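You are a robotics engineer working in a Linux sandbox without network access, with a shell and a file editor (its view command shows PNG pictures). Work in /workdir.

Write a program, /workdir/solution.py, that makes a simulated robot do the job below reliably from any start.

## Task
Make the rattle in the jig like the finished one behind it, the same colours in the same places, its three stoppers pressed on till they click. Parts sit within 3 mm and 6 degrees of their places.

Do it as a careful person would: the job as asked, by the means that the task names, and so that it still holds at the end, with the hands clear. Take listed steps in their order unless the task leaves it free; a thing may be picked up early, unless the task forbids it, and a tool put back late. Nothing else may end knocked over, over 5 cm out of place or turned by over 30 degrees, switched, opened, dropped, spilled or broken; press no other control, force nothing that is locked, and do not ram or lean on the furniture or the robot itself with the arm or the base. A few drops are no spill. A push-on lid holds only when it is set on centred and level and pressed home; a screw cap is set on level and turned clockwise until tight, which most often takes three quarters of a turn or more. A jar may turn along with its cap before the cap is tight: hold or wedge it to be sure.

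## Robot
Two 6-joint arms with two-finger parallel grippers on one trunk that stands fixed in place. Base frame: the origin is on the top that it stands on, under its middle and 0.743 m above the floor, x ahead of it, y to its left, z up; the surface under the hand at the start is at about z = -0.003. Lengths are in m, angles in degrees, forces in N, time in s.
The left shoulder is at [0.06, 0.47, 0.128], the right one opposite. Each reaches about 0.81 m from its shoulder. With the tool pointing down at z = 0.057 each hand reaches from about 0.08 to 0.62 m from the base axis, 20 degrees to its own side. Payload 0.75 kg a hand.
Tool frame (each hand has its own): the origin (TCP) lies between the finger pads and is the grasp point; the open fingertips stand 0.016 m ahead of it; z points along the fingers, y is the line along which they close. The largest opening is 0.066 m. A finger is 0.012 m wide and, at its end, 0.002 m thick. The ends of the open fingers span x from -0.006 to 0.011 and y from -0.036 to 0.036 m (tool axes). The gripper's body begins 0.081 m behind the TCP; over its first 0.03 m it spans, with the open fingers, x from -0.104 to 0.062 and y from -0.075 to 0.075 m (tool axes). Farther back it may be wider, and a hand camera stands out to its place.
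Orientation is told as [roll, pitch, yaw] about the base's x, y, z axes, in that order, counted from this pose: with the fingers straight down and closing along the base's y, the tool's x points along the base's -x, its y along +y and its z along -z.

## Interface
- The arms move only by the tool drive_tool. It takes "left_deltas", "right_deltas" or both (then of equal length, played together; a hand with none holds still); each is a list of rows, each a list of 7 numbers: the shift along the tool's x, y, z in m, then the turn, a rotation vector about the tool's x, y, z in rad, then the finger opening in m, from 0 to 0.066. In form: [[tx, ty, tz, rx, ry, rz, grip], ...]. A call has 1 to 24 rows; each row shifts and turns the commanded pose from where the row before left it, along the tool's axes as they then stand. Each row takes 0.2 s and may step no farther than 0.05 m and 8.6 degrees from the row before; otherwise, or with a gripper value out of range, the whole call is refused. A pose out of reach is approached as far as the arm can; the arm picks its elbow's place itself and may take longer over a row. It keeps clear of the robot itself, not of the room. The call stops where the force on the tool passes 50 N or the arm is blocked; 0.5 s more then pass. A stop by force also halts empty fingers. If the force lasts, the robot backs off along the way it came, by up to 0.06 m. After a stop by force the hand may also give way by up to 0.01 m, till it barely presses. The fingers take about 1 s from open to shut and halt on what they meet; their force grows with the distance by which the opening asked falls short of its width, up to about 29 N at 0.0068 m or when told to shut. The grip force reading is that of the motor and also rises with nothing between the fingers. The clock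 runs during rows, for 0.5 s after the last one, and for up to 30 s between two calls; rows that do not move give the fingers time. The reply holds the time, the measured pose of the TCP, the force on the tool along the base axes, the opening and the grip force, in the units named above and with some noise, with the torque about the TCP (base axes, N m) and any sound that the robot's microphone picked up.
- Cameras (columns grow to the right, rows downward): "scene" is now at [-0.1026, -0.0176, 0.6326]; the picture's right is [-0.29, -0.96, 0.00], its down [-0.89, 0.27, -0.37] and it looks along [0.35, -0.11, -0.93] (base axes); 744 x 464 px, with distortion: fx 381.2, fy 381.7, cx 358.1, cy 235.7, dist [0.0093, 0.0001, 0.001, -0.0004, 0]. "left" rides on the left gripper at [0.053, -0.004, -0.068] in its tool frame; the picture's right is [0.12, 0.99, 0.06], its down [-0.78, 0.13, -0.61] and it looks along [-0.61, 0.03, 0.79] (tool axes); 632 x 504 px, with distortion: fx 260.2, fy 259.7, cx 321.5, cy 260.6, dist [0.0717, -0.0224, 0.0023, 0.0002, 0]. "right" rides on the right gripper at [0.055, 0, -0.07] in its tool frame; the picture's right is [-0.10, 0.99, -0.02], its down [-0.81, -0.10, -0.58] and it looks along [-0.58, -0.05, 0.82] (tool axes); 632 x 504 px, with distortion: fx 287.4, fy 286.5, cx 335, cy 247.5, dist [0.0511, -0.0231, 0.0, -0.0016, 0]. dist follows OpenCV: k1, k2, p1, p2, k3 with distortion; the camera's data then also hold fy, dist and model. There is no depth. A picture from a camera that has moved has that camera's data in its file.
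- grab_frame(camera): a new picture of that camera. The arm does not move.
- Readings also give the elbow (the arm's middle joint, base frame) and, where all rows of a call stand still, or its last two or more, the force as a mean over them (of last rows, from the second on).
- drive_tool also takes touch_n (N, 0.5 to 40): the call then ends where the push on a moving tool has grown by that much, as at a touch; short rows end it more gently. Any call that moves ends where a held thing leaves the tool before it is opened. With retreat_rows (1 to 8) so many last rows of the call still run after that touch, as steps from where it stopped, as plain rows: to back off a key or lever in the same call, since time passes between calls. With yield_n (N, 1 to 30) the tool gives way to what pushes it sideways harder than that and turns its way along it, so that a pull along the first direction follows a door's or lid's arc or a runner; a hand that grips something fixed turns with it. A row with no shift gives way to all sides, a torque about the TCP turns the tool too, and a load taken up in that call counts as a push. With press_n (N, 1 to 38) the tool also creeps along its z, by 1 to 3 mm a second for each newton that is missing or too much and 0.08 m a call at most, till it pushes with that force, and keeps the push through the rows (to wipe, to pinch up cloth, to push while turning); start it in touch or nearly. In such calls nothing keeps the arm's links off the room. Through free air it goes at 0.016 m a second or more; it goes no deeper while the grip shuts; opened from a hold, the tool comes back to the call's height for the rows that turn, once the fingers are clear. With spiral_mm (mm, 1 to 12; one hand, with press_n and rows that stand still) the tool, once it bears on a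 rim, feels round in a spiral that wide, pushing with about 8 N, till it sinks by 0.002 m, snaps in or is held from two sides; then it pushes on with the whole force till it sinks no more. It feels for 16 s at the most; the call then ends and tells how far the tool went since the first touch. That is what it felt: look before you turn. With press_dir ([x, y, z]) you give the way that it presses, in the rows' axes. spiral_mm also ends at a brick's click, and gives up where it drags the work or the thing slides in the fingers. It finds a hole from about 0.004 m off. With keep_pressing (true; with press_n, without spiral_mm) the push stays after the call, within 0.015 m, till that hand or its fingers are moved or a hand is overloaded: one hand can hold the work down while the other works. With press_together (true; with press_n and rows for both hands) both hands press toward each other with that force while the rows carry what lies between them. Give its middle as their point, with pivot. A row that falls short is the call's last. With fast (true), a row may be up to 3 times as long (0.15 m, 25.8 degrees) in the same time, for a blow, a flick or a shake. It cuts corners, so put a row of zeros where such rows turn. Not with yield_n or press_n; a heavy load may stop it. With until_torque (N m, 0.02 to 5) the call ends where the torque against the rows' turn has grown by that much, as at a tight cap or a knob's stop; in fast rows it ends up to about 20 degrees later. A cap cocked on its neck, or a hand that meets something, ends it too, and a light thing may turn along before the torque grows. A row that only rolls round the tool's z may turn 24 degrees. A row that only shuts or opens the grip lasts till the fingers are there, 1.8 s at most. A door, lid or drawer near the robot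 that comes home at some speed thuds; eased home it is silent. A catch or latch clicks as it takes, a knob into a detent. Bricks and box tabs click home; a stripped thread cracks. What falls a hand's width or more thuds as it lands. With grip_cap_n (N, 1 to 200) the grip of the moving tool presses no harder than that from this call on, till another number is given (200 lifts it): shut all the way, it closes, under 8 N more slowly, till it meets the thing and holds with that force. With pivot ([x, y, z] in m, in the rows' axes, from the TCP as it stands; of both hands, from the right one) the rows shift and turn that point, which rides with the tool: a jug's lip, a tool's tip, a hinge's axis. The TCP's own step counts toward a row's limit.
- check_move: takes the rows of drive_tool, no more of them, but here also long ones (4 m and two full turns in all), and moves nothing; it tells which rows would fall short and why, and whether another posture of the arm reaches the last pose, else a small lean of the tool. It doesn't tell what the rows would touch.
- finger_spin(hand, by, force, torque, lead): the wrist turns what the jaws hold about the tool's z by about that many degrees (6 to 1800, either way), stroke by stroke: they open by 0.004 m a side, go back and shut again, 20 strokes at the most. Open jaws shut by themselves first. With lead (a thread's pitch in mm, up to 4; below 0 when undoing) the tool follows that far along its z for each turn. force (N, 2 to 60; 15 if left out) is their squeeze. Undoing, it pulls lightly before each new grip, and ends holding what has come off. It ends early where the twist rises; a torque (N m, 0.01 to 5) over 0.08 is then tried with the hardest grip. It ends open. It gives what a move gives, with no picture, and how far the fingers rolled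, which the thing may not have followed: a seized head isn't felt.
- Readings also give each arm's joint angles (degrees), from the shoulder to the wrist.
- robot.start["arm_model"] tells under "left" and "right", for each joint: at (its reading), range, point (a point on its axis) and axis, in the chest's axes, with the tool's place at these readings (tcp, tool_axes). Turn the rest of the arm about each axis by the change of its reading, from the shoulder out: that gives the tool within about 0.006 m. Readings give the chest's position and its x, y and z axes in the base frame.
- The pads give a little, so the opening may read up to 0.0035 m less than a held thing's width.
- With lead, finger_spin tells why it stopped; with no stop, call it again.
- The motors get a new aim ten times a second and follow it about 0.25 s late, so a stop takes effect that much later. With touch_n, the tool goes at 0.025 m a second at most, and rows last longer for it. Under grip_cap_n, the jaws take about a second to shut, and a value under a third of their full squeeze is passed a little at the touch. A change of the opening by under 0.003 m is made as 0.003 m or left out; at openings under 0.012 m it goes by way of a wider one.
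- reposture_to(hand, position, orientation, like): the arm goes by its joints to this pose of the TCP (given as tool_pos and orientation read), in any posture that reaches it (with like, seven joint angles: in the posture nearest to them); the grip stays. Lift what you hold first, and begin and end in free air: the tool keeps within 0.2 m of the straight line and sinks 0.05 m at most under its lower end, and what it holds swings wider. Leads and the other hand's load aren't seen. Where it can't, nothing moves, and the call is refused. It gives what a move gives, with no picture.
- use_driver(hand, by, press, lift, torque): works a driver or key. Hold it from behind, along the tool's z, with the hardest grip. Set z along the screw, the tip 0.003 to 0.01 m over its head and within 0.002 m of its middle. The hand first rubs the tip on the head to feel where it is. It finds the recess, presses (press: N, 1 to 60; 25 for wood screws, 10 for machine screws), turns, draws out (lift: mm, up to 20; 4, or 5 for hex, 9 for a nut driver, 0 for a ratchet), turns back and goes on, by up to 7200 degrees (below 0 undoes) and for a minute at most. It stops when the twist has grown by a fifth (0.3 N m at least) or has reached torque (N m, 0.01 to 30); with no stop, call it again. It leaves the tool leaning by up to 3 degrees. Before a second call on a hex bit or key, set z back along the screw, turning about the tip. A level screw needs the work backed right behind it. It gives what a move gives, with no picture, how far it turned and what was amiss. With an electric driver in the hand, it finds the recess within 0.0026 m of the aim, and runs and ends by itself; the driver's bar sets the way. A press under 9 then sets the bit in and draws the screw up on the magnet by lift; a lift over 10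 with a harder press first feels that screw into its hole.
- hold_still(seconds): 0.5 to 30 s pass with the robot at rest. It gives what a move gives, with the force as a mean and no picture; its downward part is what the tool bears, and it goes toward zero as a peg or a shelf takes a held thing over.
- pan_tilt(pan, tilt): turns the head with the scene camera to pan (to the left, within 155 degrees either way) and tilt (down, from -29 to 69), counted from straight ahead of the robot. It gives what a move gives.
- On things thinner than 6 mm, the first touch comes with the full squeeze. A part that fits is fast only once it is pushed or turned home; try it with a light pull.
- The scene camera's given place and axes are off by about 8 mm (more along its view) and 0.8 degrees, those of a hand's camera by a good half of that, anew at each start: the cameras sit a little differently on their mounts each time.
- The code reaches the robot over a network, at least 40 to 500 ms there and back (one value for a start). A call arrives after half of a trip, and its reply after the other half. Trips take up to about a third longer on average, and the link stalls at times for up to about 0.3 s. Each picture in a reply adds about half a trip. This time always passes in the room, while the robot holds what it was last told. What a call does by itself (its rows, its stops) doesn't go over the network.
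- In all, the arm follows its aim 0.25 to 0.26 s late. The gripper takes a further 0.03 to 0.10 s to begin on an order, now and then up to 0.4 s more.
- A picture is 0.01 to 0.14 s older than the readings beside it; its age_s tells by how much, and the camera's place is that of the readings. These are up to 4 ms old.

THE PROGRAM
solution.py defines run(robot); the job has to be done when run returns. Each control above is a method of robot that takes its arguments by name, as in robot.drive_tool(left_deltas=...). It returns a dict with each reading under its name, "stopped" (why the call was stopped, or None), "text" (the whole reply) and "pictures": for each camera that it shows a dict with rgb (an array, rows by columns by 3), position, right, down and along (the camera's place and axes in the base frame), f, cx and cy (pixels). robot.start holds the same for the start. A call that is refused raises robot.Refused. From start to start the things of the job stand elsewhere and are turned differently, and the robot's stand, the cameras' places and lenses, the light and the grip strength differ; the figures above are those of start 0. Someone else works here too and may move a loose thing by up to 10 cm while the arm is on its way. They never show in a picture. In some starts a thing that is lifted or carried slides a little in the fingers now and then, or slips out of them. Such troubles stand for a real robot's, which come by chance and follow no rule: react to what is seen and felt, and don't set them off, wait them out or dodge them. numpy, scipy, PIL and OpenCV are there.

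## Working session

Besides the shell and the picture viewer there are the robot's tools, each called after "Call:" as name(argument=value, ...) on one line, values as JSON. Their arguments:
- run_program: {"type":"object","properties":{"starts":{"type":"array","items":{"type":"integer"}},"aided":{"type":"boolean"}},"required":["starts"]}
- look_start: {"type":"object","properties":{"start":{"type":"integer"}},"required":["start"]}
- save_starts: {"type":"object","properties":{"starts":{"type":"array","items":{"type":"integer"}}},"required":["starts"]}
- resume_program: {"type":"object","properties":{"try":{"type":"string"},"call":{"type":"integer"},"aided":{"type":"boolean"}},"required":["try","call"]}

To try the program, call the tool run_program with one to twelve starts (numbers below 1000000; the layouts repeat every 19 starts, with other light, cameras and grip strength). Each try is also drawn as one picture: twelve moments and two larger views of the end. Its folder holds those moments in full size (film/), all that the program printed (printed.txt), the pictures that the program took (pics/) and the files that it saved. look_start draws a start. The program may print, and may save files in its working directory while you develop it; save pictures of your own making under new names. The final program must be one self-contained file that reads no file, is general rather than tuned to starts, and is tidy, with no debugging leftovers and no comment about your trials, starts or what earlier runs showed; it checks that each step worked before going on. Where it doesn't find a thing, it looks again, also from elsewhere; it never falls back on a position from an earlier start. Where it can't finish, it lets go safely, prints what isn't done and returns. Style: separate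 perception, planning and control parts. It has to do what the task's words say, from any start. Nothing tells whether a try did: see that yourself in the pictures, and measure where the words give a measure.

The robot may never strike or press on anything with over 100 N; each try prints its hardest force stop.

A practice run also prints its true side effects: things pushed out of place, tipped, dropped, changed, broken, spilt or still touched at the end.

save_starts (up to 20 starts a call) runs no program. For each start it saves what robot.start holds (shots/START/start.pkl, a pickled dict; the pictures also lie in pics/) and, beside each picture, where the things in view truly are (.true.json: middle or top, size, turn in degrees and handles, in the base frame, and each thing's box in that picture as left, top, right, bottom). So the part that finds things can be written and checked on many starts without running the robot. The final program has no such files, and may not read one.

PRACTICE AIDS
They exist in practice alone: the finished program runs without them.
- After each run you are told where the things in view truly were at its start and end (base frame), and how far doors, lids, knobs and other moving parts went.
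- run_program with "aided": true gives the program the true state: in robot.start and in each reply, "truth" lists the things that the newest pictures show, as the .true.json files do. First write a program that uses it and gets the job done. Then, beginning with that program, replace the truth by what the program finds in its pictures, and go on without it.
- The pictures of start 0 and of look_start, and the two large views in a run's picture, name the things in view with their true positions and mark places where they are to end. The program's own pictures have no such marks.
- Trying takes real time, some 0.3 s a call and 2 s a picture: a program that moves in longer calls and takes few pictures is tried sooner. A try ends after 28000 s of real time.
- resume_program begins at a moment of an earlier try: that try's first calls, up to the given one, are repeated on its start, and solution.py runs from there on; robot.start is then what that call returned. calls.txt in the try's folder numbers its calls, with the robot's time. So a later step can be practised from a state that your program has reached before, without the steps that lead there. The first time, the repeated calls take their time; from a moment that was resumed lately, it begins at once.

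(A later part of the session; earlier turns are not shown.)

```bash
cd /workdir && python3 -c "
import json
for s in range(11,19):
    seen={}
    for c in ['scene','left','right']:
        d=json.load(open(f'shots/{s}/pics/000_{c}.true.json'))
        for t in d['things']:
            seen[(t['name'],tuple(t['centre']))]=t
    print('---',s)
    for k in sorted(seen):
        t=seen[k]
        if 'bottle top' in t['name'] and 'board' not in t['name'] and s>3 and t['tilt']==0 and t['centre'][2]>0.012: continue
        print('  ',t['name'],t['centre'],t['size'],t['yaw'],t['tilt'])
"
python3 -c "
import cv2,pickle,numpy as np
D=[pickle.load(open(f'/workdir/shots/{s}/start.pkl','rb')) for s in range(19)]
ims=[d['pictures']['scene']['rgb'][...,::-1].copy() for d in D]
for i,im in enumerate(ims): cv2.putText(im,str(i),(10,30),0,1,(0,255,255),2)
ims.append(ims[0]*0)
for k in range(0,20,4):
    cv2.imwrite(f'/workdir/dev/m{k//4}.png',np.vstack([np.hstack(ims[k:k+2]),np.hstack(ims[k+2:k+4])]))
for i,d in enumerate(D): print(i,d['left_tool_pos'],d['left_orientation'],d['right_tool_pos'],d['right_orientation'],d['head pan, tilt'],d['pictures']['scene']['position'],[ (d['pictures'][c]['f']) for c in ['scene','left','right']])
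"
```

```text
--- 11
   bead board [0.346, -0.346, 0.008] [0.183, 0.122, 0.018] -46.0 0
   black bead [0.365, -0.046, 0.007] [0.017, 0.017, 0.016] 116.0 0
   blue bead [0.334, -0.067, 0.007] [0.017, 0.017, 0.016] -37.0 180
   bottle top board [0.324, 0.244, 0.012] [0.183, 0.122, 0.026] -85.0 0
   finished rattle [0.479, -0.053, 0.108] [0.27, 0.044, 0.061] -85.0 20
   rattle stick [0.249, -0.072, 0.037] [0.274, 0.045, 0.055] -85.0 0
   stopper [0.315, -0.487, 0.007] [0.016, 0.016, 0.016] 109.0 0
   stopper [0.33, -0.307, 0.02] [0.016, 0.016, 0.016] 40.0 0
   stopper [0.38, -0.305, 0.02] [0.016, 0.016, 0.016] -153.0 0
   white bead [0.298, -0.288, 0.02] [0.017, 0.017, 0.016] 87.0 0
--- 12
   bead board [0.311, -0.386, 0.0] [0.167, 0.111, 0.017] -66.0 0
   black bead [0.437, -0.367, -0.001] [0.015, 0.015, 0.015] -168.0 0
   blue bead [0.29, -0.275, -0.001] [0.015, 0.015, 0.015] 142.0 0
   bottle top board [0.168, 0.2, 0.004] [0.167, 0.111, 0.024] -85.0 0
   finished rattle [0.53, -0.054, 0.1] [0.27, 0.044, 0.061] -83.0 20
   rattle stick [0.301, -0.081, 0.026] [0.25, 0.041, 0.05] -83.0 0
   stopper [0.336, -0.346, 0.01] [0.015, 0.015, 0.015] 116.0 0
   stopper [0.345, -0.425, 0.01] [0.015, 0.015, 0.015] 131.0 0
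   stopper [0.368, -0.261, -0.001] [0.015, 0.015, 0.015] 153.0 0
   white bead [0.454, -0.242, -0.001] [0.015, 0.015, 0.015] -123.0 0
--- 13
   bead board [0.36, -0.296, 0.006] [0.185, 0.123, 0.018] -75.0 0
   black bead [0.178, -0.301, 0.005] [0.017, 0.017, 0.016] 133.0 0
   blue bead [0.235, -0.129, 0.015] [0.017, 0.017, 0.016] 1.0 0
   bottle top board [0.339, 0.324, 0.01] [0.185, 0.123, 0.027] -77.0 0
   finished rattle [0.491, 0.039, 0.105] [0.27, 0.044, 0.061] -86.0 20
   rattle stick [0.261, 0.022, 0.034] [0.278, 0.045, 0.055] -86.0 0
   stopper [0.348, -0.232, 0.017] [0.016, 0.016, 0.016] -13.0 0
   stopper [0.362, -0.288, 0.017] [0.016, 0.016, 0.016] -85.0 0
   stopper [0.379, -0.33, 0.017] [0.016, 0.016, 0.016] 122.0 0
   white bead [0.285, -0.323, 0.005] [0.017, 0.017, 0.016] 42.0 0
--- 14
   bead board [0.247, -0.366, 0.007] [0.184, 0.123, 0.018] -76.0 0
   black bead [0.354, -0.471, 0.006] [0.017, 0.017, 0.016] 63.0 0
   blue bead [0.402, -0.347, 0.006] [0.017, 0.017, 0.016] 8.0 0
   bottle top board [0.31, 0.248, 0.011] [0.184, 0.123, 0.027] -91.0 0
   finished rattle [0.516, -0.059, 0.107] [0.27, 0.044, 0.061] -86.0 20
   rattle stick [0.286, -0.074, 0.036] [0.276, 0.045, 0.055] -86.0 0
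   stopper [0.259, -0.255, 0.006] [0.016, 0.016, 0.016] -21.0 0
   stopper [0.265, -0.336, 0.018] [0.016, 0.016, 0.016] 34.0 0
   stopper [0.293, -0.434, 0.018] [0.016, 0.016, 0.016] -53.0 0
   white bead [0.297, -0.365, 0.018] [0.017, 0.017, 0.016] -53.0 0
--- 15
   bead board [0.21, -0.318, 0.008] [0.168, 0.112, 0.017] -60.0 0
   black bead [0.256, -0.455, 0.007] [0.015, 0.015, 0.015] -69.0 0
   blue bead [0.338, -0.174, 0.007] [0.015, 0.015, 0.015] -30.0 0
   bottle top board [0.312, 0.229, 0.011] [0.168, 0.112, 0.024] -117.0 0
   finished rattle [0.511, -0.048, 0.108] [0.27, 0.044, 0.061] -93.0 20
   rattle stick [0.281, -0.035, 0.033] [0.251, 0.041, 0.05] -93.0 0
   stopper [0.19, -0.256, 0.018] [0.015, 0.015, 0.015] 55.0 0
   stopper [0.214, -0.31, 0.018] [0.015, 0.015, 0.015] 146.0 0
   stopper [0.295, -0.469, 0.007] [0.015, 0.015, 0.015] 73.0 0
   white bead [0.166, -0.147, 0.007] [0.015, 0.015, 0.015] -32.0 0
--- 16
   bead board [0.226, -0.325, 0.003] [0.19, 0.127, 0.019] -79.0 0
   black bead [0.221, -0.157, 0.002] [0.018, 0.018, 0.017] 105.0 90
   blue bead [0.197, -0.427, 0.014] [0.018, 0.018, 0.017] -151.0 0
   bottle top board [0.393, 0.218, 0.007] [0.19, 0.127, 0.028] -86.0 0
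   finished rattle [0.515, -0.014, 0.102] [0.27, 0.044, 0.061] -88.0 20
   rattle stick [0.285, -0.022, 0.032] [0.286, 0.047, 0.057] -88.0 0
   stopper [0.239, -0.242, 0.014] [0.017, 0.017, 0.017] -70.0 0
   stopper [0.246, -0.279, 0.014] [0.017, 0.017, 0.017] -138.0 0
   stopper [0.274, -0.356, 0.014] [0.017, 0.017, 0.017] 99.0 0
   white bead [0.408, -0.072, 0.001] [0.018, 0.018, 0.017] 84.0 0
--- 17
   bead board [0.423, -0.385, 0.004] [0.193, 0.129, 0.019] -66.0 0
   black bead [0.206, -0.144, 0.003] [0.018, 0.018, 0.017] -58.0 0
   blue bead [0.327, -0.26, 0.014] [0.018, 0.018, 0.017] 80.0 0
   bottle top board [0.277, 0.207, 0.008] [0.193, 0.129, 0.028] -64.0 0
   finished rattle [0.519, -0.072, 0.103] [0.27, 0.044, 0.061] -85.0 20
   rattle stick [0.29, -0.092, 0.034] [0.29, 0.047, 0.058] -85.0 0
   stopper [0.403, -0.444, 0.016] [0.017, 0.017, 0.017] -118.0 0
   stopper [0.441, -0.321, 0.016] [0.017, 0.017, 0.017] 161.0 0
   stopper [0.502, -0.432, 0.016] [0.017, 0.017, 0.017] -55.0 0
   white bead [0.47, -0.37, 0.016] [0.018, 0.018, 0.017] 32.0 0
--- 18
   bead board [0.197, -0.299, 0.007] [0.17, 0.114, 0.017] -93.0 0
   black bead [0.329, -0.342, 0.006] [0.016, 0.016, 0.015] -165.0 0
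   blue bead [0.327, -0.141, 0.006] [0.016, 0.016, 0.015] 86.0 180
   bottle top board [0.397, 0.203, 0.011] [0.17, 0.114, 0.025] -114.0 0
   finished rattle [0.485, -0.07, 0.107] [0.27, 0.044, 0.061] -95.0 20
   rattle stick [0.255, -0.051, 0.033] [0.256, 0.042, 0.051] -95.0 0
   stopper [0.178, -0.214, 0.017] [0.015, 0.015, 0.015] -54.0 0
   stopper [0.213, -0.285, 0.017] [0.015, 0.015, 0.015] 136.0 0
   stopper [0.219, -0.35, 0.017] [0.015, 0.015, 0.015] -8.0 0
   white bead [0.285, -0.215, 0.006] [0.016, 0.016, 0.015] -172.0 0
0 [0.3006, 0.2919, 0.2987] [0.4, 0.4, 0.0] [0.3957, -0.4701, 0.2044] [0.2, 0.6, 0.0] [-17.1, 68.6] [-0.1026 -0.0176  0.6326] [381.2, 260.2, 287.4]
1 [0.2955, 0.1961, 0.2674] [0.5, 0.3, -0.1] [0.3485, -0.0638, 0.2137] [-0.7, 0.5, 0.1] [-15.6, 58.4] [-0.0888 -0.0198  0.6445] [288.9, 246.2, 242.1]
2 [0.3716, 0.1936, 0.2178] [0.6, 0.5, 0.0] [0.3293, -0.1313, 0.2626] [-0.5, 0.2, -0.1] [-6.3, 52.8] [-0.0798 -0.0088  0.652 ] [351.5, 256.0, 278.6]
3 [0.2864, 0.2084, 0.3176] [0.4, 0.4, -0.1] [0.3508, -0.0489, 0.2161] [-0.8, 0.4, 0.0] [-6.4, 57.7] [-0.0856 -0.0084  0.6453] [366.1, 251.3, 250.0]
4 [0.2705, 0.2292, 0.315] [0.4, 0.3, -0.1] [0.3953, -0.4698, 0.2038] [0.1, 0.7, 0.2] [-2.9, 57.7] [-0.0852 -0.0037  0.6455] [353.5, 271.2, 246.9]
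5 [0.3074, 0.1773, 0.2659] [0.4, 0.4, 0.0] [0.3443, -0.0842, 0.2156] [-0.6, 0.5, 0.1] [-11.2, 49.7] [-0.0775 -0.0163  0.6566] [311.1, 226.2, 251.9]
6 [0.3758, 0.1844, 0.2183] [0.5, 0.5, -0.2] [0.2832, -0.0642, 0.2562] [-0.8, 0.5, 0.0] [-7.3, 66.2] [-0.0971 -0.008   0.6352] [330.7, 249.5, 219.8]
7 [0.3653, 0.4195, 0.3028] [0.2, 0.6, 0.0] [0.3955, -0.4698, 0.2042] [-0.1, 0.7, 0.1] [7.2, 56.1] [-0.0838  0.0096  0.6475] [355.8, 244.1, 263.3]
8 [0.2957, 0.1958, 0.2591] [0.6, 0.4, -0.1] [0.3421, -0.0919, 0.2438] [-0.6, 0.2, 0.0] [-13.4, 54.7] [-0.0836 -0.0182  0.6495] [369.8, 280.1, 271.2]
9 [0.3537, 0.2238, 0.2174] [0.5, 0.5, 0.0] [0.2834, -0.0625, 0.2707] [-0.8, 0.4, 0.1] [-2.9, 61.7] [-0.0904 -0.0036  0.6404] [310.1, 254.4, 269.7]
10 [0.2854, 0.0544, 0.269] [0.8, 0.4, -0.1] [0.3524, -0.2957, 0.2529] [-0.4, 0.6, 0.0] [-3.3, 56.0] [-0.0832 -0.0044  0.6477] [323.4, 260.1, 275.1]
11 [0.3459, 0.2365, 0.2603] [0.5, 0.6, -0.1] [0.346, -0.0745, 0.2188] [-0.7, 0.5, 0.0] [-11.9, 66.4] [-0.0983 -0.013   0.6349] [396.2, 247.4, 272.9]
12 [0.3086, 0.176, 0.2855] [0.6, 0.4, 0.0] [0.2833, -0.0603, 0.2545] [-0.7, 0.5, 0.1] [-9.1, 53.0] [-0.0806 -0.0127  0.6518] [351.4, 273.7, 291.1]
13 [0.3803, 0.3419, 0.2796] [0.2, 0.6, 0.0] [0.3954, -0.4701, 0.2041] [-0.2, 0.6, 0.2] [-5.3, 58.6] [-0.0866 -0.0068  0.6442] [420.0, 261.6, 248.1]
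14 [0.339, 0.2458, 0.22] [0.5, 0.4, 0.0] [0.3528, -0.0347, 0.2172] [-0.8, 0.5, 0.0] [-4.8, 62.7] [-0.0919 -0.0058  0.6393] [302.1, 249.2, 246.3]
15 [0.3461, 0.2357, 0.2494] [0.5, 0.4, 0.0] [0.3525, -0.036, 0.2174] [-0.8, 0.5, 0.0] [-3.9, 50.9] [-0.0775 -0.0056  0.6548] [309.6, 276.1, 242.3]
16 [0.3031, 0.184, 0.2543] [0.5, 0.4, 0.0] [0.3378, -0.1058, 0.2144] [-0.6, 0.4, -0.1] [-3.8, 50.5] [-0.077  -0.0056  0.6554] [333.3, 247.0, 230.2]
17 [0.2857, 0.2105, 0.3095] [0.5, 0.3, 0.0] [0.281, -0.0714, 0.2664] [-0.7, 0.4, 0.1] [-2.3, 59.0] [-0.0868 -0.0029  0.6438] [360.7, 300.0, 209.8]
18 [0.3022, 0.1854, 0.2521] [0.6, 0.5, 0.0] [0.3421, -0.0908, 0.217] [-0.7, 0.5, 0.0] [1.0, 59.9] [-0.088   0.0012  0.6426] [355.7, 273.2, 236.1]
```

View /workdir/dev/m0.png

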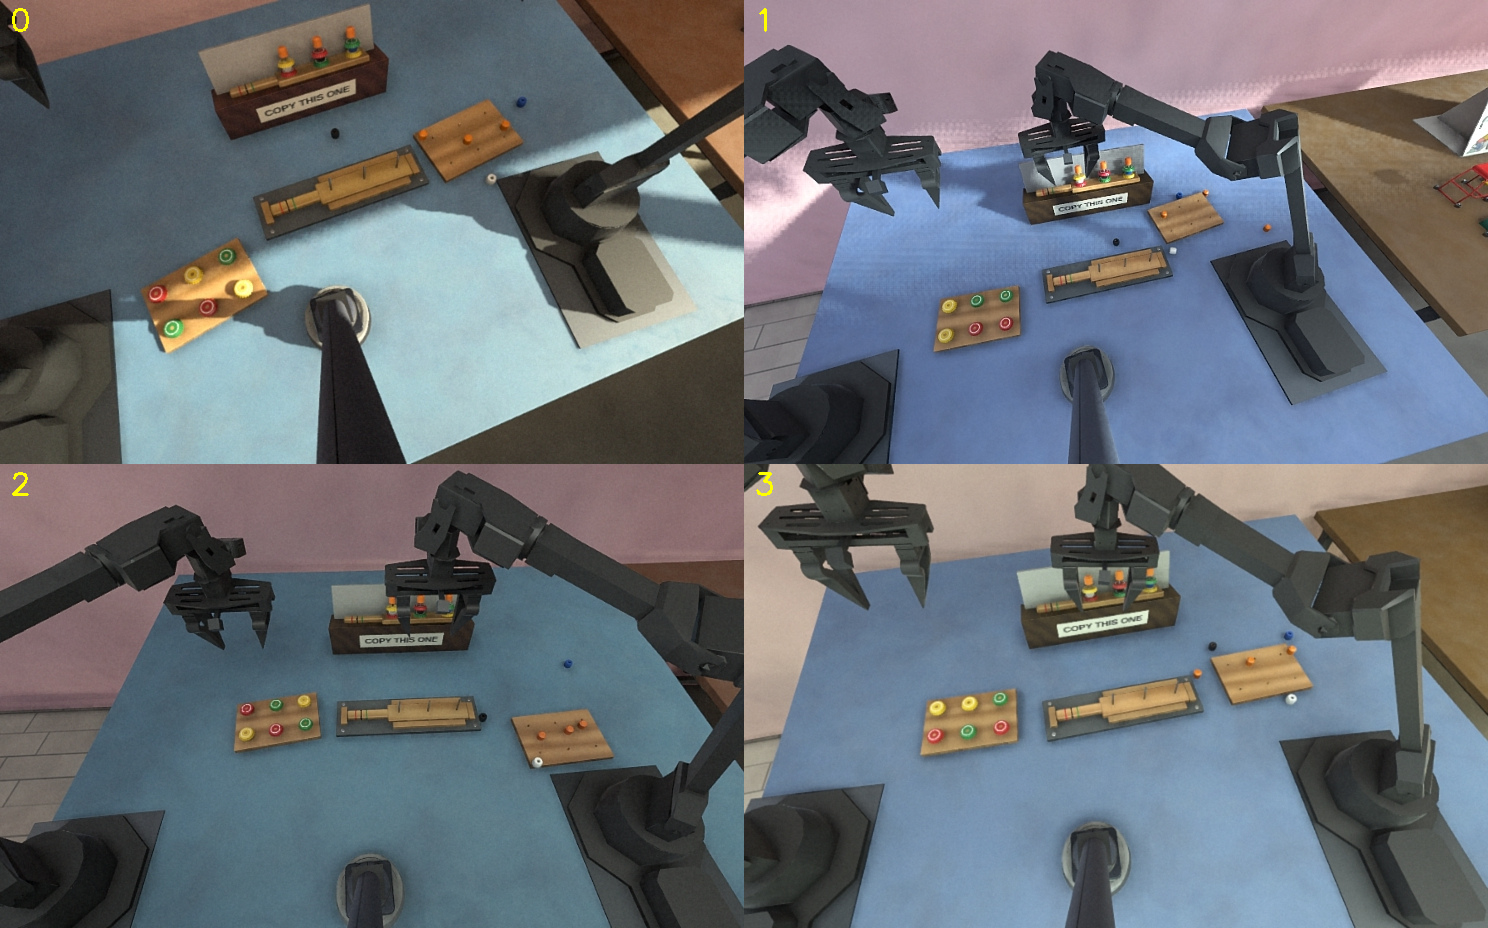

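View /workdir/dev/m1.png

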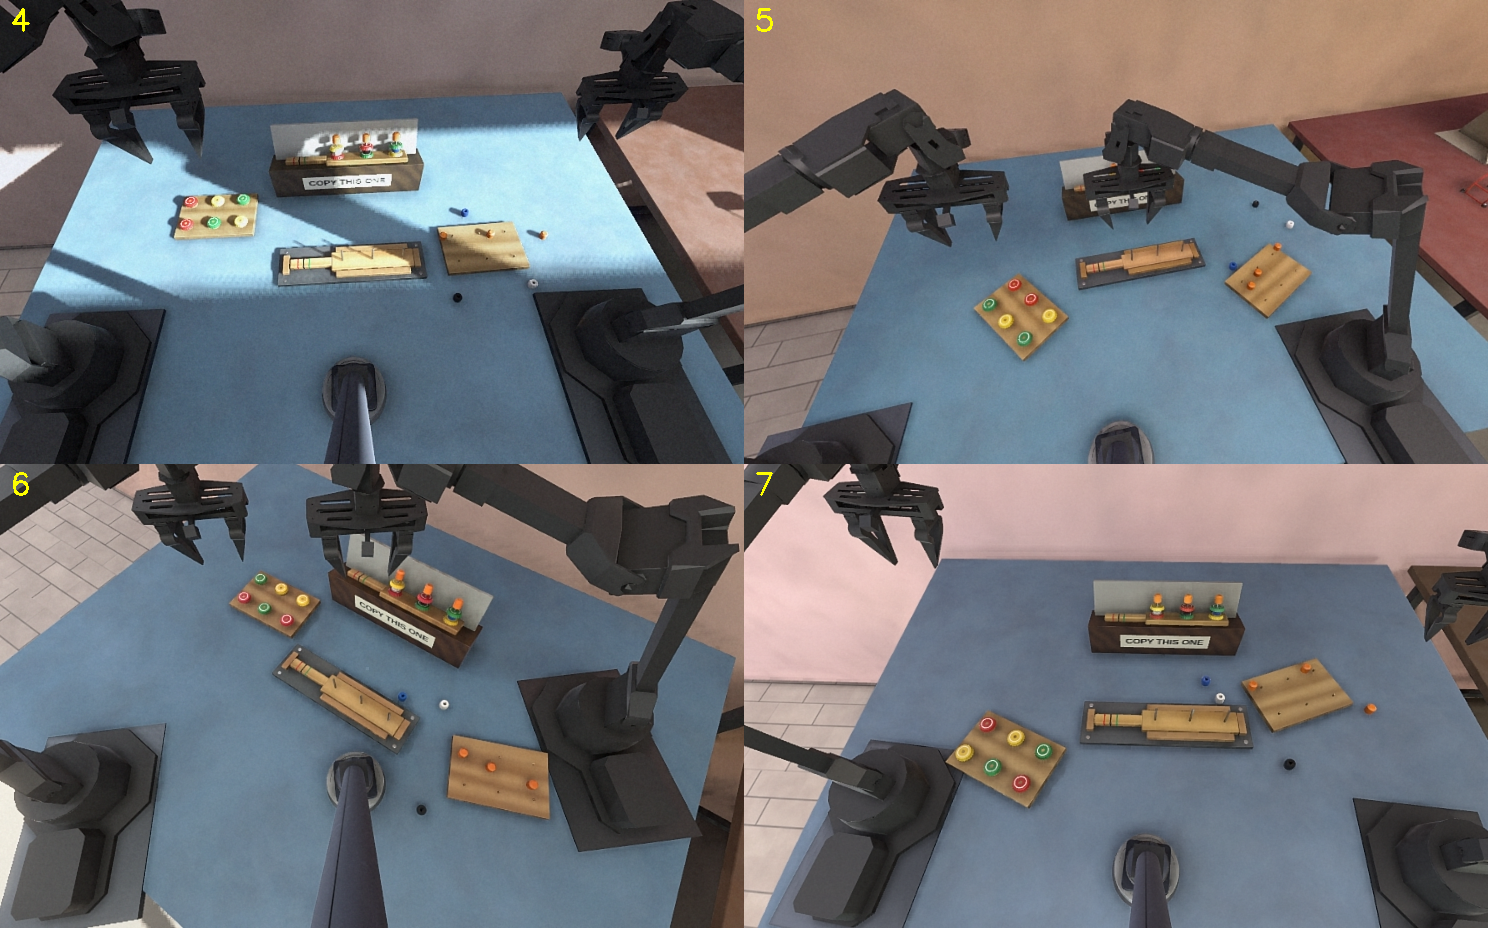

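View /workdir/dev/m2.png

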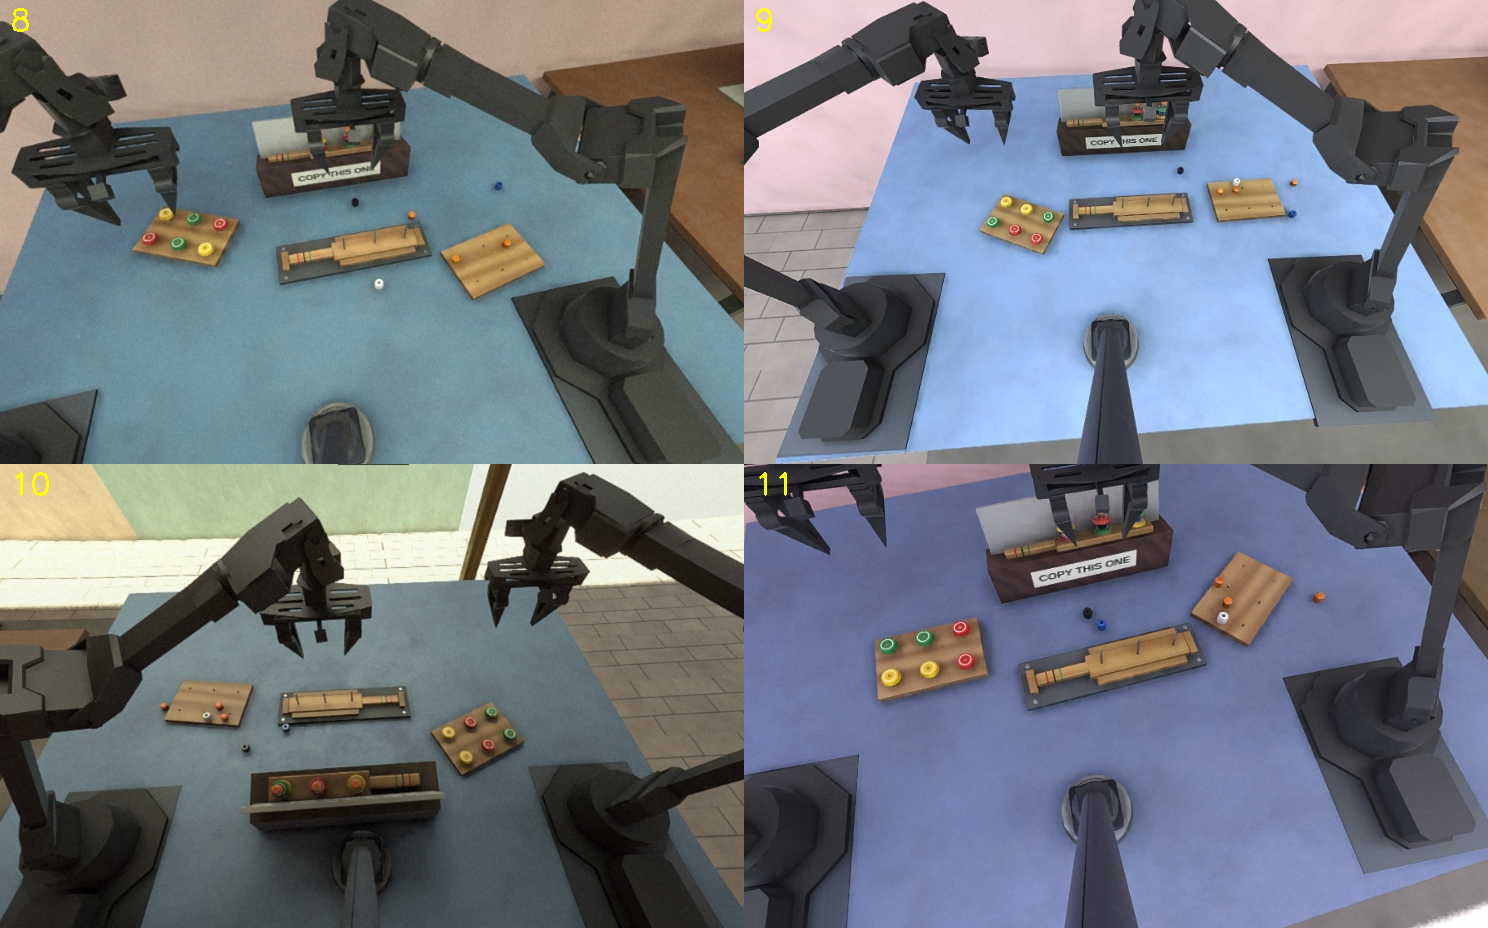

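View /workdir/dev/m3.png

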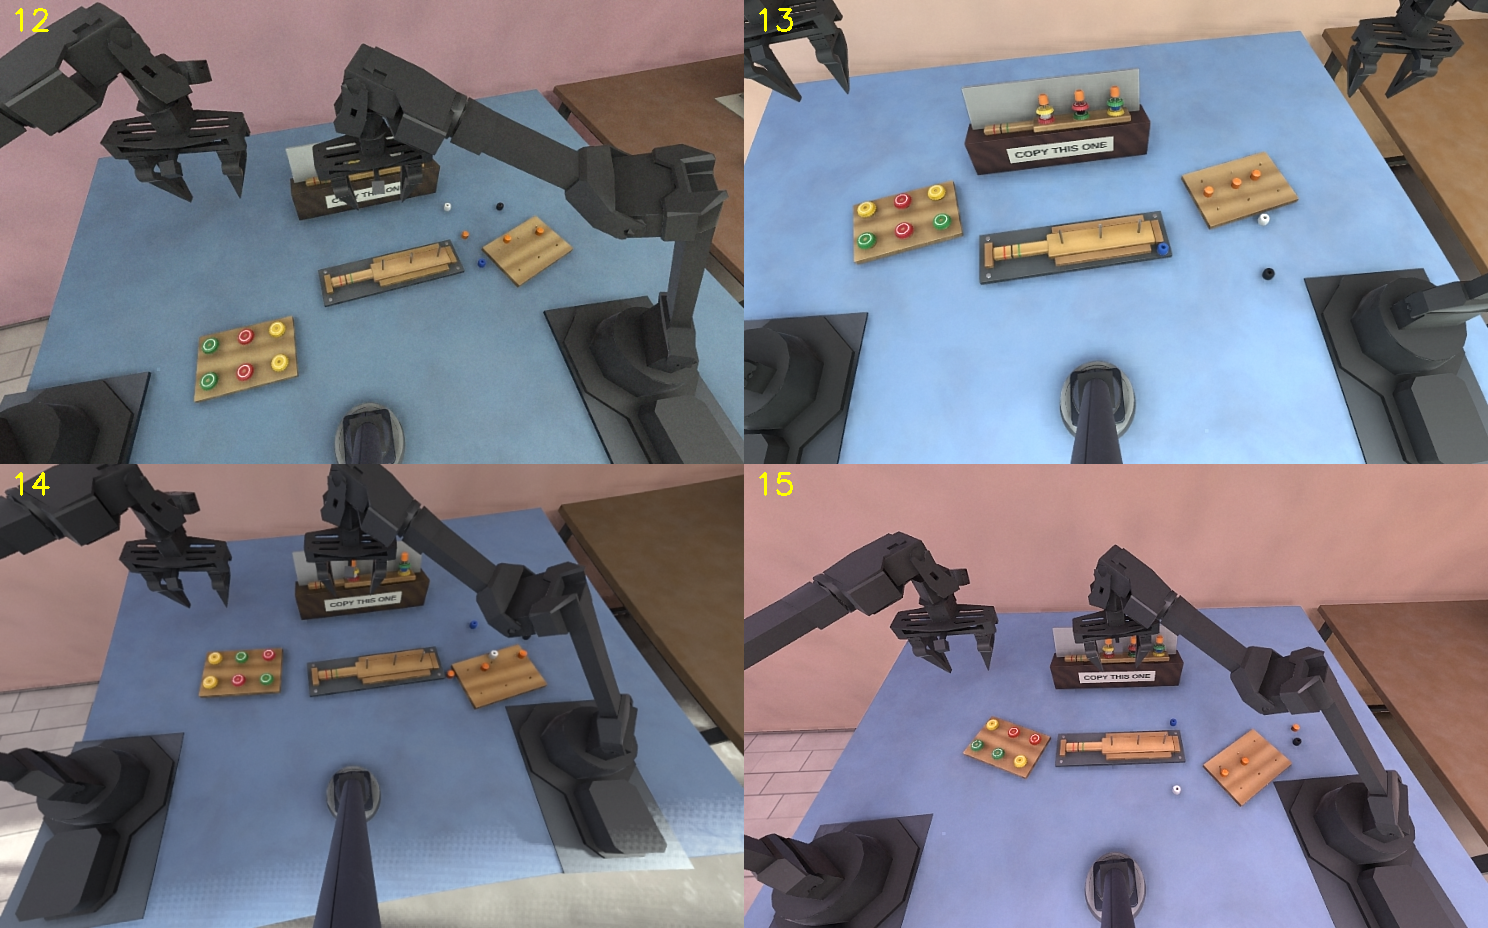

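View /workdir/dev/m4.png

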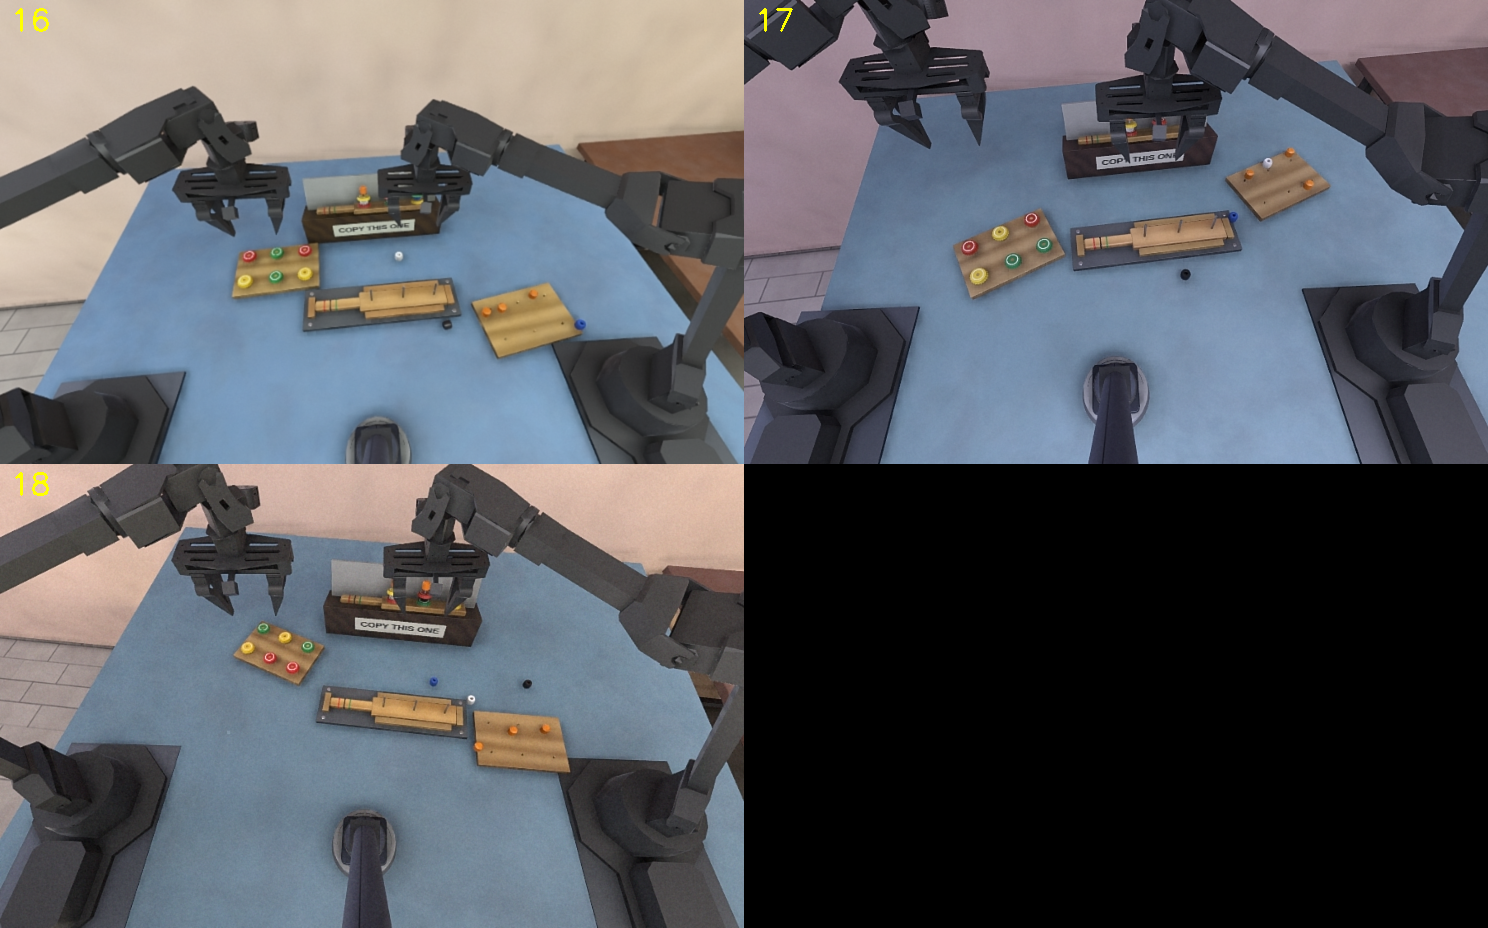

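```bash
cd /workdir && cat > dev/base.py <<'EOF'
import numpy as np, time, pickle, cv2
from scipy.spatial.transform import Rotation as Rot
R0 = np.diag([-1., 1., -1.])
def rpy2R(o): return Rot.from_euler('xyz', o, degrees=True).as_matrix() @ R0
def R2rpy(R): return Rot.from_matrix(R @ R0).as_euler('xyz', degrees=True)
class Arm:
    def __init__(s, robot, side):
        s.r = robot; s.side = side; s.upd(robot.start)
        s.cp = s.p.copy(); s.cR = s.R.copy(); s.g = min(0.066, s.rep[side+'_opening'])
    def upd(s, rep):
        s.rep = rep; s.p = np.array(rep[s.side+'_tool_pos']); s.R = rpy2R(rep[s.side+'_orientation'])
    def rows(s, p, R, g, step=0.04, ang=8.0):
        rv = Rot.from_matrix(s.cR.T @ R).as_rotvec()
        n = int(max(1, np.ceil(np.linalg.norm(p-s.cp)/step), np.ceil(np.degrees(np.linalg.norm(rv))/ang)))
        out = []; Rk = s.cR
        for k in range(n):
            out.append([float(x) for x in (*(Rk.T @ (p-s.cp)/n), *(rv/n), g)])
            Rk = Rk @ Rot.from_rotvec(rv/n).as_matrix()
        return out
    def move(s, p, R=None, g=None, step=0.04, still=0, **kw):
        p = np.array(p, float); R = s.cR if R is None else R; g = s.g if g is None else g
        rows = s.rows(p, R, g, step) + [[0,0,0,0,0,0,g]]*still
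        for i in range(0, len(rows), 24):
            s.upd(s.r.drive_tool(**{s.side+'_deltas': rows[i:i+24]}, **kw))
        s.cp = p; s.cR = R; s.g = g
        s.show()
        return s.rep
    def show(s):
        print(s.side, 't', s.rep['clock'], 'cmd', np.round(s.cp,4), 'err mm', np.round((s.p-s.cp)*1e3,1), 'deg', np.round(np.degrees(Rot.from_matrix(s.R@s.cR.T).as_rotvec()),1), 'F', s.rep[s.side+'_ft_force'], 'open', s.rep[s.side+'_opening'], s.rep['stopped'])
EOF
cat dev/base.py > solution.py; cat >> solution.py <<'EOF'
def run(robot):
    L = Arm(robot,'left'); Rr = Arm(robot,'right')
    print(robot.start.keys()); print(robot.start.get('truth')); print([a for a in dir(robot) if not a.startswith('__')])
    t=time.time()
    rep = Rr.move([0.35,-0.12,0.19], rpy2R([0,-20,0]))
    print(time.time()-t, rep.keys(), rep['text'], rep['pictures'].keys())
    rep = Rr.move([0.40,-0.11,0.13], rpy2R([0,-30,0]))
    t=time.time()
    rep = robot.grab_frame(camera='right'); print(time.time()-t, rep.keys(), rep['text'], rep.get('truth'))
    Rr.move([0.25,-0.12,0.15], rpy2R([0,0,0]))
    Rr.move([0.235,-0.13,0.085], rpy2R([0,0,0]))
    rep = robot.grab_frame(camera='right'); print(rep.get('truth'))
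    Rr.move([0.26,-0.337,0.085], rpy2R([0,0,0]))
    Rr.move([0.26,-0.337,0.05], rpy2R([0,0,0]))
    rep = robot.grab_frame(camera='right')
    Rr.move([0.318,-0.485,0.06], rpy2R([0,0,0]))
    Rr.move([0.318,-0.485,0.035], rpy2R([0,0,0]))
    rep = robot.grab_frame(camera='right')
    L.move([0.142,0.214,0.12], rpy2R([0,0,0]))
    rep = robot.grab_frame(camera='left')
    L.move([0.142,0.214,0.055], rpy2R([0,0,0]))
    rep = robot.grab_frame(camera='left')
    for d in [1,1,1,1,1,-1,-1,-1,-1,-1,-1,-1]:
        L.move(L.cp+[0.001*d,0,0])
    for d in [1,1,1,1,1,-1,-1,-1,-1,-1,-1,-1]:
        L.move(L.cp+[0,0.001*d,0])
    for d in [1,1,1,1,1,1,1,-1,-1,-1,-1,-1,-1,-1]:
        L.move(L.cp+[0,0,0.001*d])
    rep = robot.grab_frame(camera='scene')
    print(robot.check_move(left_deltas=[[0.0,0,-0.1,0,0,0,0.05],[-0.6,0,0,0,0,0,0.05]]))
EOF
```

```text
(no output)
```

Call:
run_program(starts=[0], aided=true)

```text
start 0: the program ran to its end; ended at 51 s after 56 calls; force stops 2, the hardest at 56 N; side effects: rattle stick was pushed out of place; rattle stick is still touched; rattle stick is out of what held it; picture: runs/003_start0/film.png
truly, at the start (base frame, m): red bottle top middle [0.127, 0.276, 0.021], turned 94.0 degrees; white bead middle [0.169, -0.35, 0.005], turned 107.0 degrees; yellow bottle top middle [0.142, 0.214, 0.021], turned -76.0 degrees; green bottle top middle [0.063, 0.257, 0.021], turned -68.0 degrees; black bead middle [0.358, -0.095, 0.005], turned -108.0 degrees; red bottle top middle [0.08, 0.199, 0.021], turned 112.0 degrees; yellow bottle top middle [0.095, 0.137, 0.021], turned 109.0 degrees; blue bead middle [0.318, -0.485, 0.005], turned -47.0 degrees; green bottle top middle [0.158, 0.154, 0.021],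 turned 89.0 degrees; stopper middle [0.295, -0.258, 0.017], turned -97.0 degrees; stopper middle [0.259, -0.337, 0.017], turned -16.0 degrees; stopper middle [0.268, -0.42, 0.017], turned 8.0 degrees; bead board middle [0.267, -0.344, 0.006], turned -79.0 degrees; bottle top board middle [0.112, 0.205, 0.01], turned -75.0 degrees; finished rattle middle [0.462, -0.057, 0.105], turned -86.0 degrees
truly, at the end (base frame, m): red bottle top middle [0.127, 0.276, 0.021], turned 94.0 degrees; white bead middle [0.169, -0.35, 0.005], turned 107.0 degrees; yellow bottle top middle [0.142, 0.214, 0.021], turned -76.0 degrees; green bottle top middle [0.063, 0.257, 0.021], turned -68.0 degrees; black bead middle [0.358, -0.095, 0.005], turned -108.0 degrees; red bottle top middle [0.08, 0.199, 0.021], turned 112.0 degrees; yellow bottle top middle [0.095, 0.137, 0.021], turned 109.0 degrees; blue bead middle [0.318, -0.485, 0.005], turned -47.0 degrees; green bottle top middle [0.158, 0.154, 0.021], turned 89.0 degrees; stopper middle [0.295, -0.258, 0.017], turned -97.0 degrees; stopper middle [0.259, -0.337, 0.017], turned -16.0 degrees; stopper middle [0.268, -0.42, 0.017], turned 8.0 degrees; bottle top board middle [0.112, 0.205, 0.01], turned -75.0 degrees; rattle stick middle [0.249, -0.1, 0.101], turned -90.0 degrees; bead board middle [0.267, -0.344, 0.006], turned -79.0 degrees; finished rattle middle [0.462, -0.057, 0.105], turned -86.0 degrees
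would fall short': 'row 2 (row 2: the arm is stretched; short by 0.183 m and 0.0 degrees; no clear posture reaches the last pose from here)', 'truth': [{'name': 'red bottle top', 'centre': [0.127, 0.276, 0.021], 'size': [0.032, 0.031, 0.007], 'yaw': 94.0, 'tilt': 0, 'foot_top_z': [0.018, 0.025]}, {'name': 'white bead', 'centre': [0.169, -0.35, 0.005], 'size': [0.017, 0.017, 0.016], 'yaw': 107.0, 'tilt': 0, 'foot_top_z': [-0.003, 0.013]}, {'name': 'yellow bottle top', 'centre': [0.142, 0.214, 0.021], 'size': [0.032, 0.031, 0.007], 'yaw': -76.0, 'tilt': 0, 'foot_top_z': [0.018, 0.025]}, {'name': 'green bottle top', 'centre': [0.063, 0.257, 0.021], 'size': [0.032, 0.031, 0.007], 'yaw': -68.0, 'tilt': 0, 'foot_top_z': [0.018, 0.025]}, {'name': 'black bead', 'centre': [0.358, -0.095, 0.005], 'size': [0.017, 0.017, 0.016], 'yaw': -108.0, 'tilt': 0, 'foot_top_z': [-0.003, 0.013]}, {'name': 'red bottle top', 'centre': [0.08, 0.199, 0.021], 'size': [0.032, 0.031, 0.007], 'yaw': 112.0, 'tilt': 0, 'foot_top_z': [0.018, 0.025]}, {'name': 'yellow bottle top', 'centre': [0.095, 0.137, 0.021], 'size': [0.032, 0.031, 0.007], 'yaw': 109.0, 'tilt': 0, 'foot_top_z': [0.018, 0.025]}, {'name': 'blue bead', 'centre': [0.318, -0.485, 0.005], 'size': [0.017, 0.017, 0.016], 'yaw': -47.0, 'tilt': 0, 'foot_top_z': [-0.003, 0.013]}, {'name': 'green bottle top', 'centre': [0.158, 0.154, 0.021], 'size': [0.032, 0.031, 0.007], 'yaw': 89.0, 'tilt': 0, 'foot_top_z': [0.018, 0.025]}, {'name': 'stopper', 'centre': [0.295, -0.258, 0.017], 'size': [0.016, 0.016, 0.016], 'yaw': -97.0, 'tilt': 0, 'foot_top_z': [0.009, 0.025]}, {'name': 'stopper', 'centre': [0.259, -0.337, 0.017], 'size': [0.016, 0.016, 0.016], 'yaw': -16.0, 'tilt': 0, 'foot_top_z': [0.009, 0.025]}, {'name': 'stopper', 'centre': [0.268, -0.42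, 0.017], 'size': [0.016, 0.016, 0.016], 'yaw': 8.0, 'tilt': 0, 'foot_top_z': [0.009, 0.025]}, {'name': 'bottle top board', 'centre': [0.112, 0.205, 0.01], 'size': [0.182, 0.121, 0.026], 'yaw': -75.0, 'tilt': 0, 'foot_top_z': [-0.003, 0.023]}, {'name': 'rattle stick', 'centre': [0.249, -0.1, 0.101], 'size': [0.272, 0.044, 0.054], 'yaw': -90.0, 'tilt': 35, 'foot_top_z': [0.007, 0.196]}, {'name': 'bead board', 'centre': [0.267, -0.344, 0.006], 'size': [0.182, 0.121, 0.018], 'yaw': -79.0, 'tilt': 0, 'foot_top_z': [-0.003, 0.015]}, {'name': 'finished rattle', 'centre': [0.462, -0.057, 0.105], 'size': [0.27, 0.044, 0.061], 'yaw': -86.0, 'tilt': 20, 'foot_top_z': [0.069, 0.141]}], 'pictures': {}}
```

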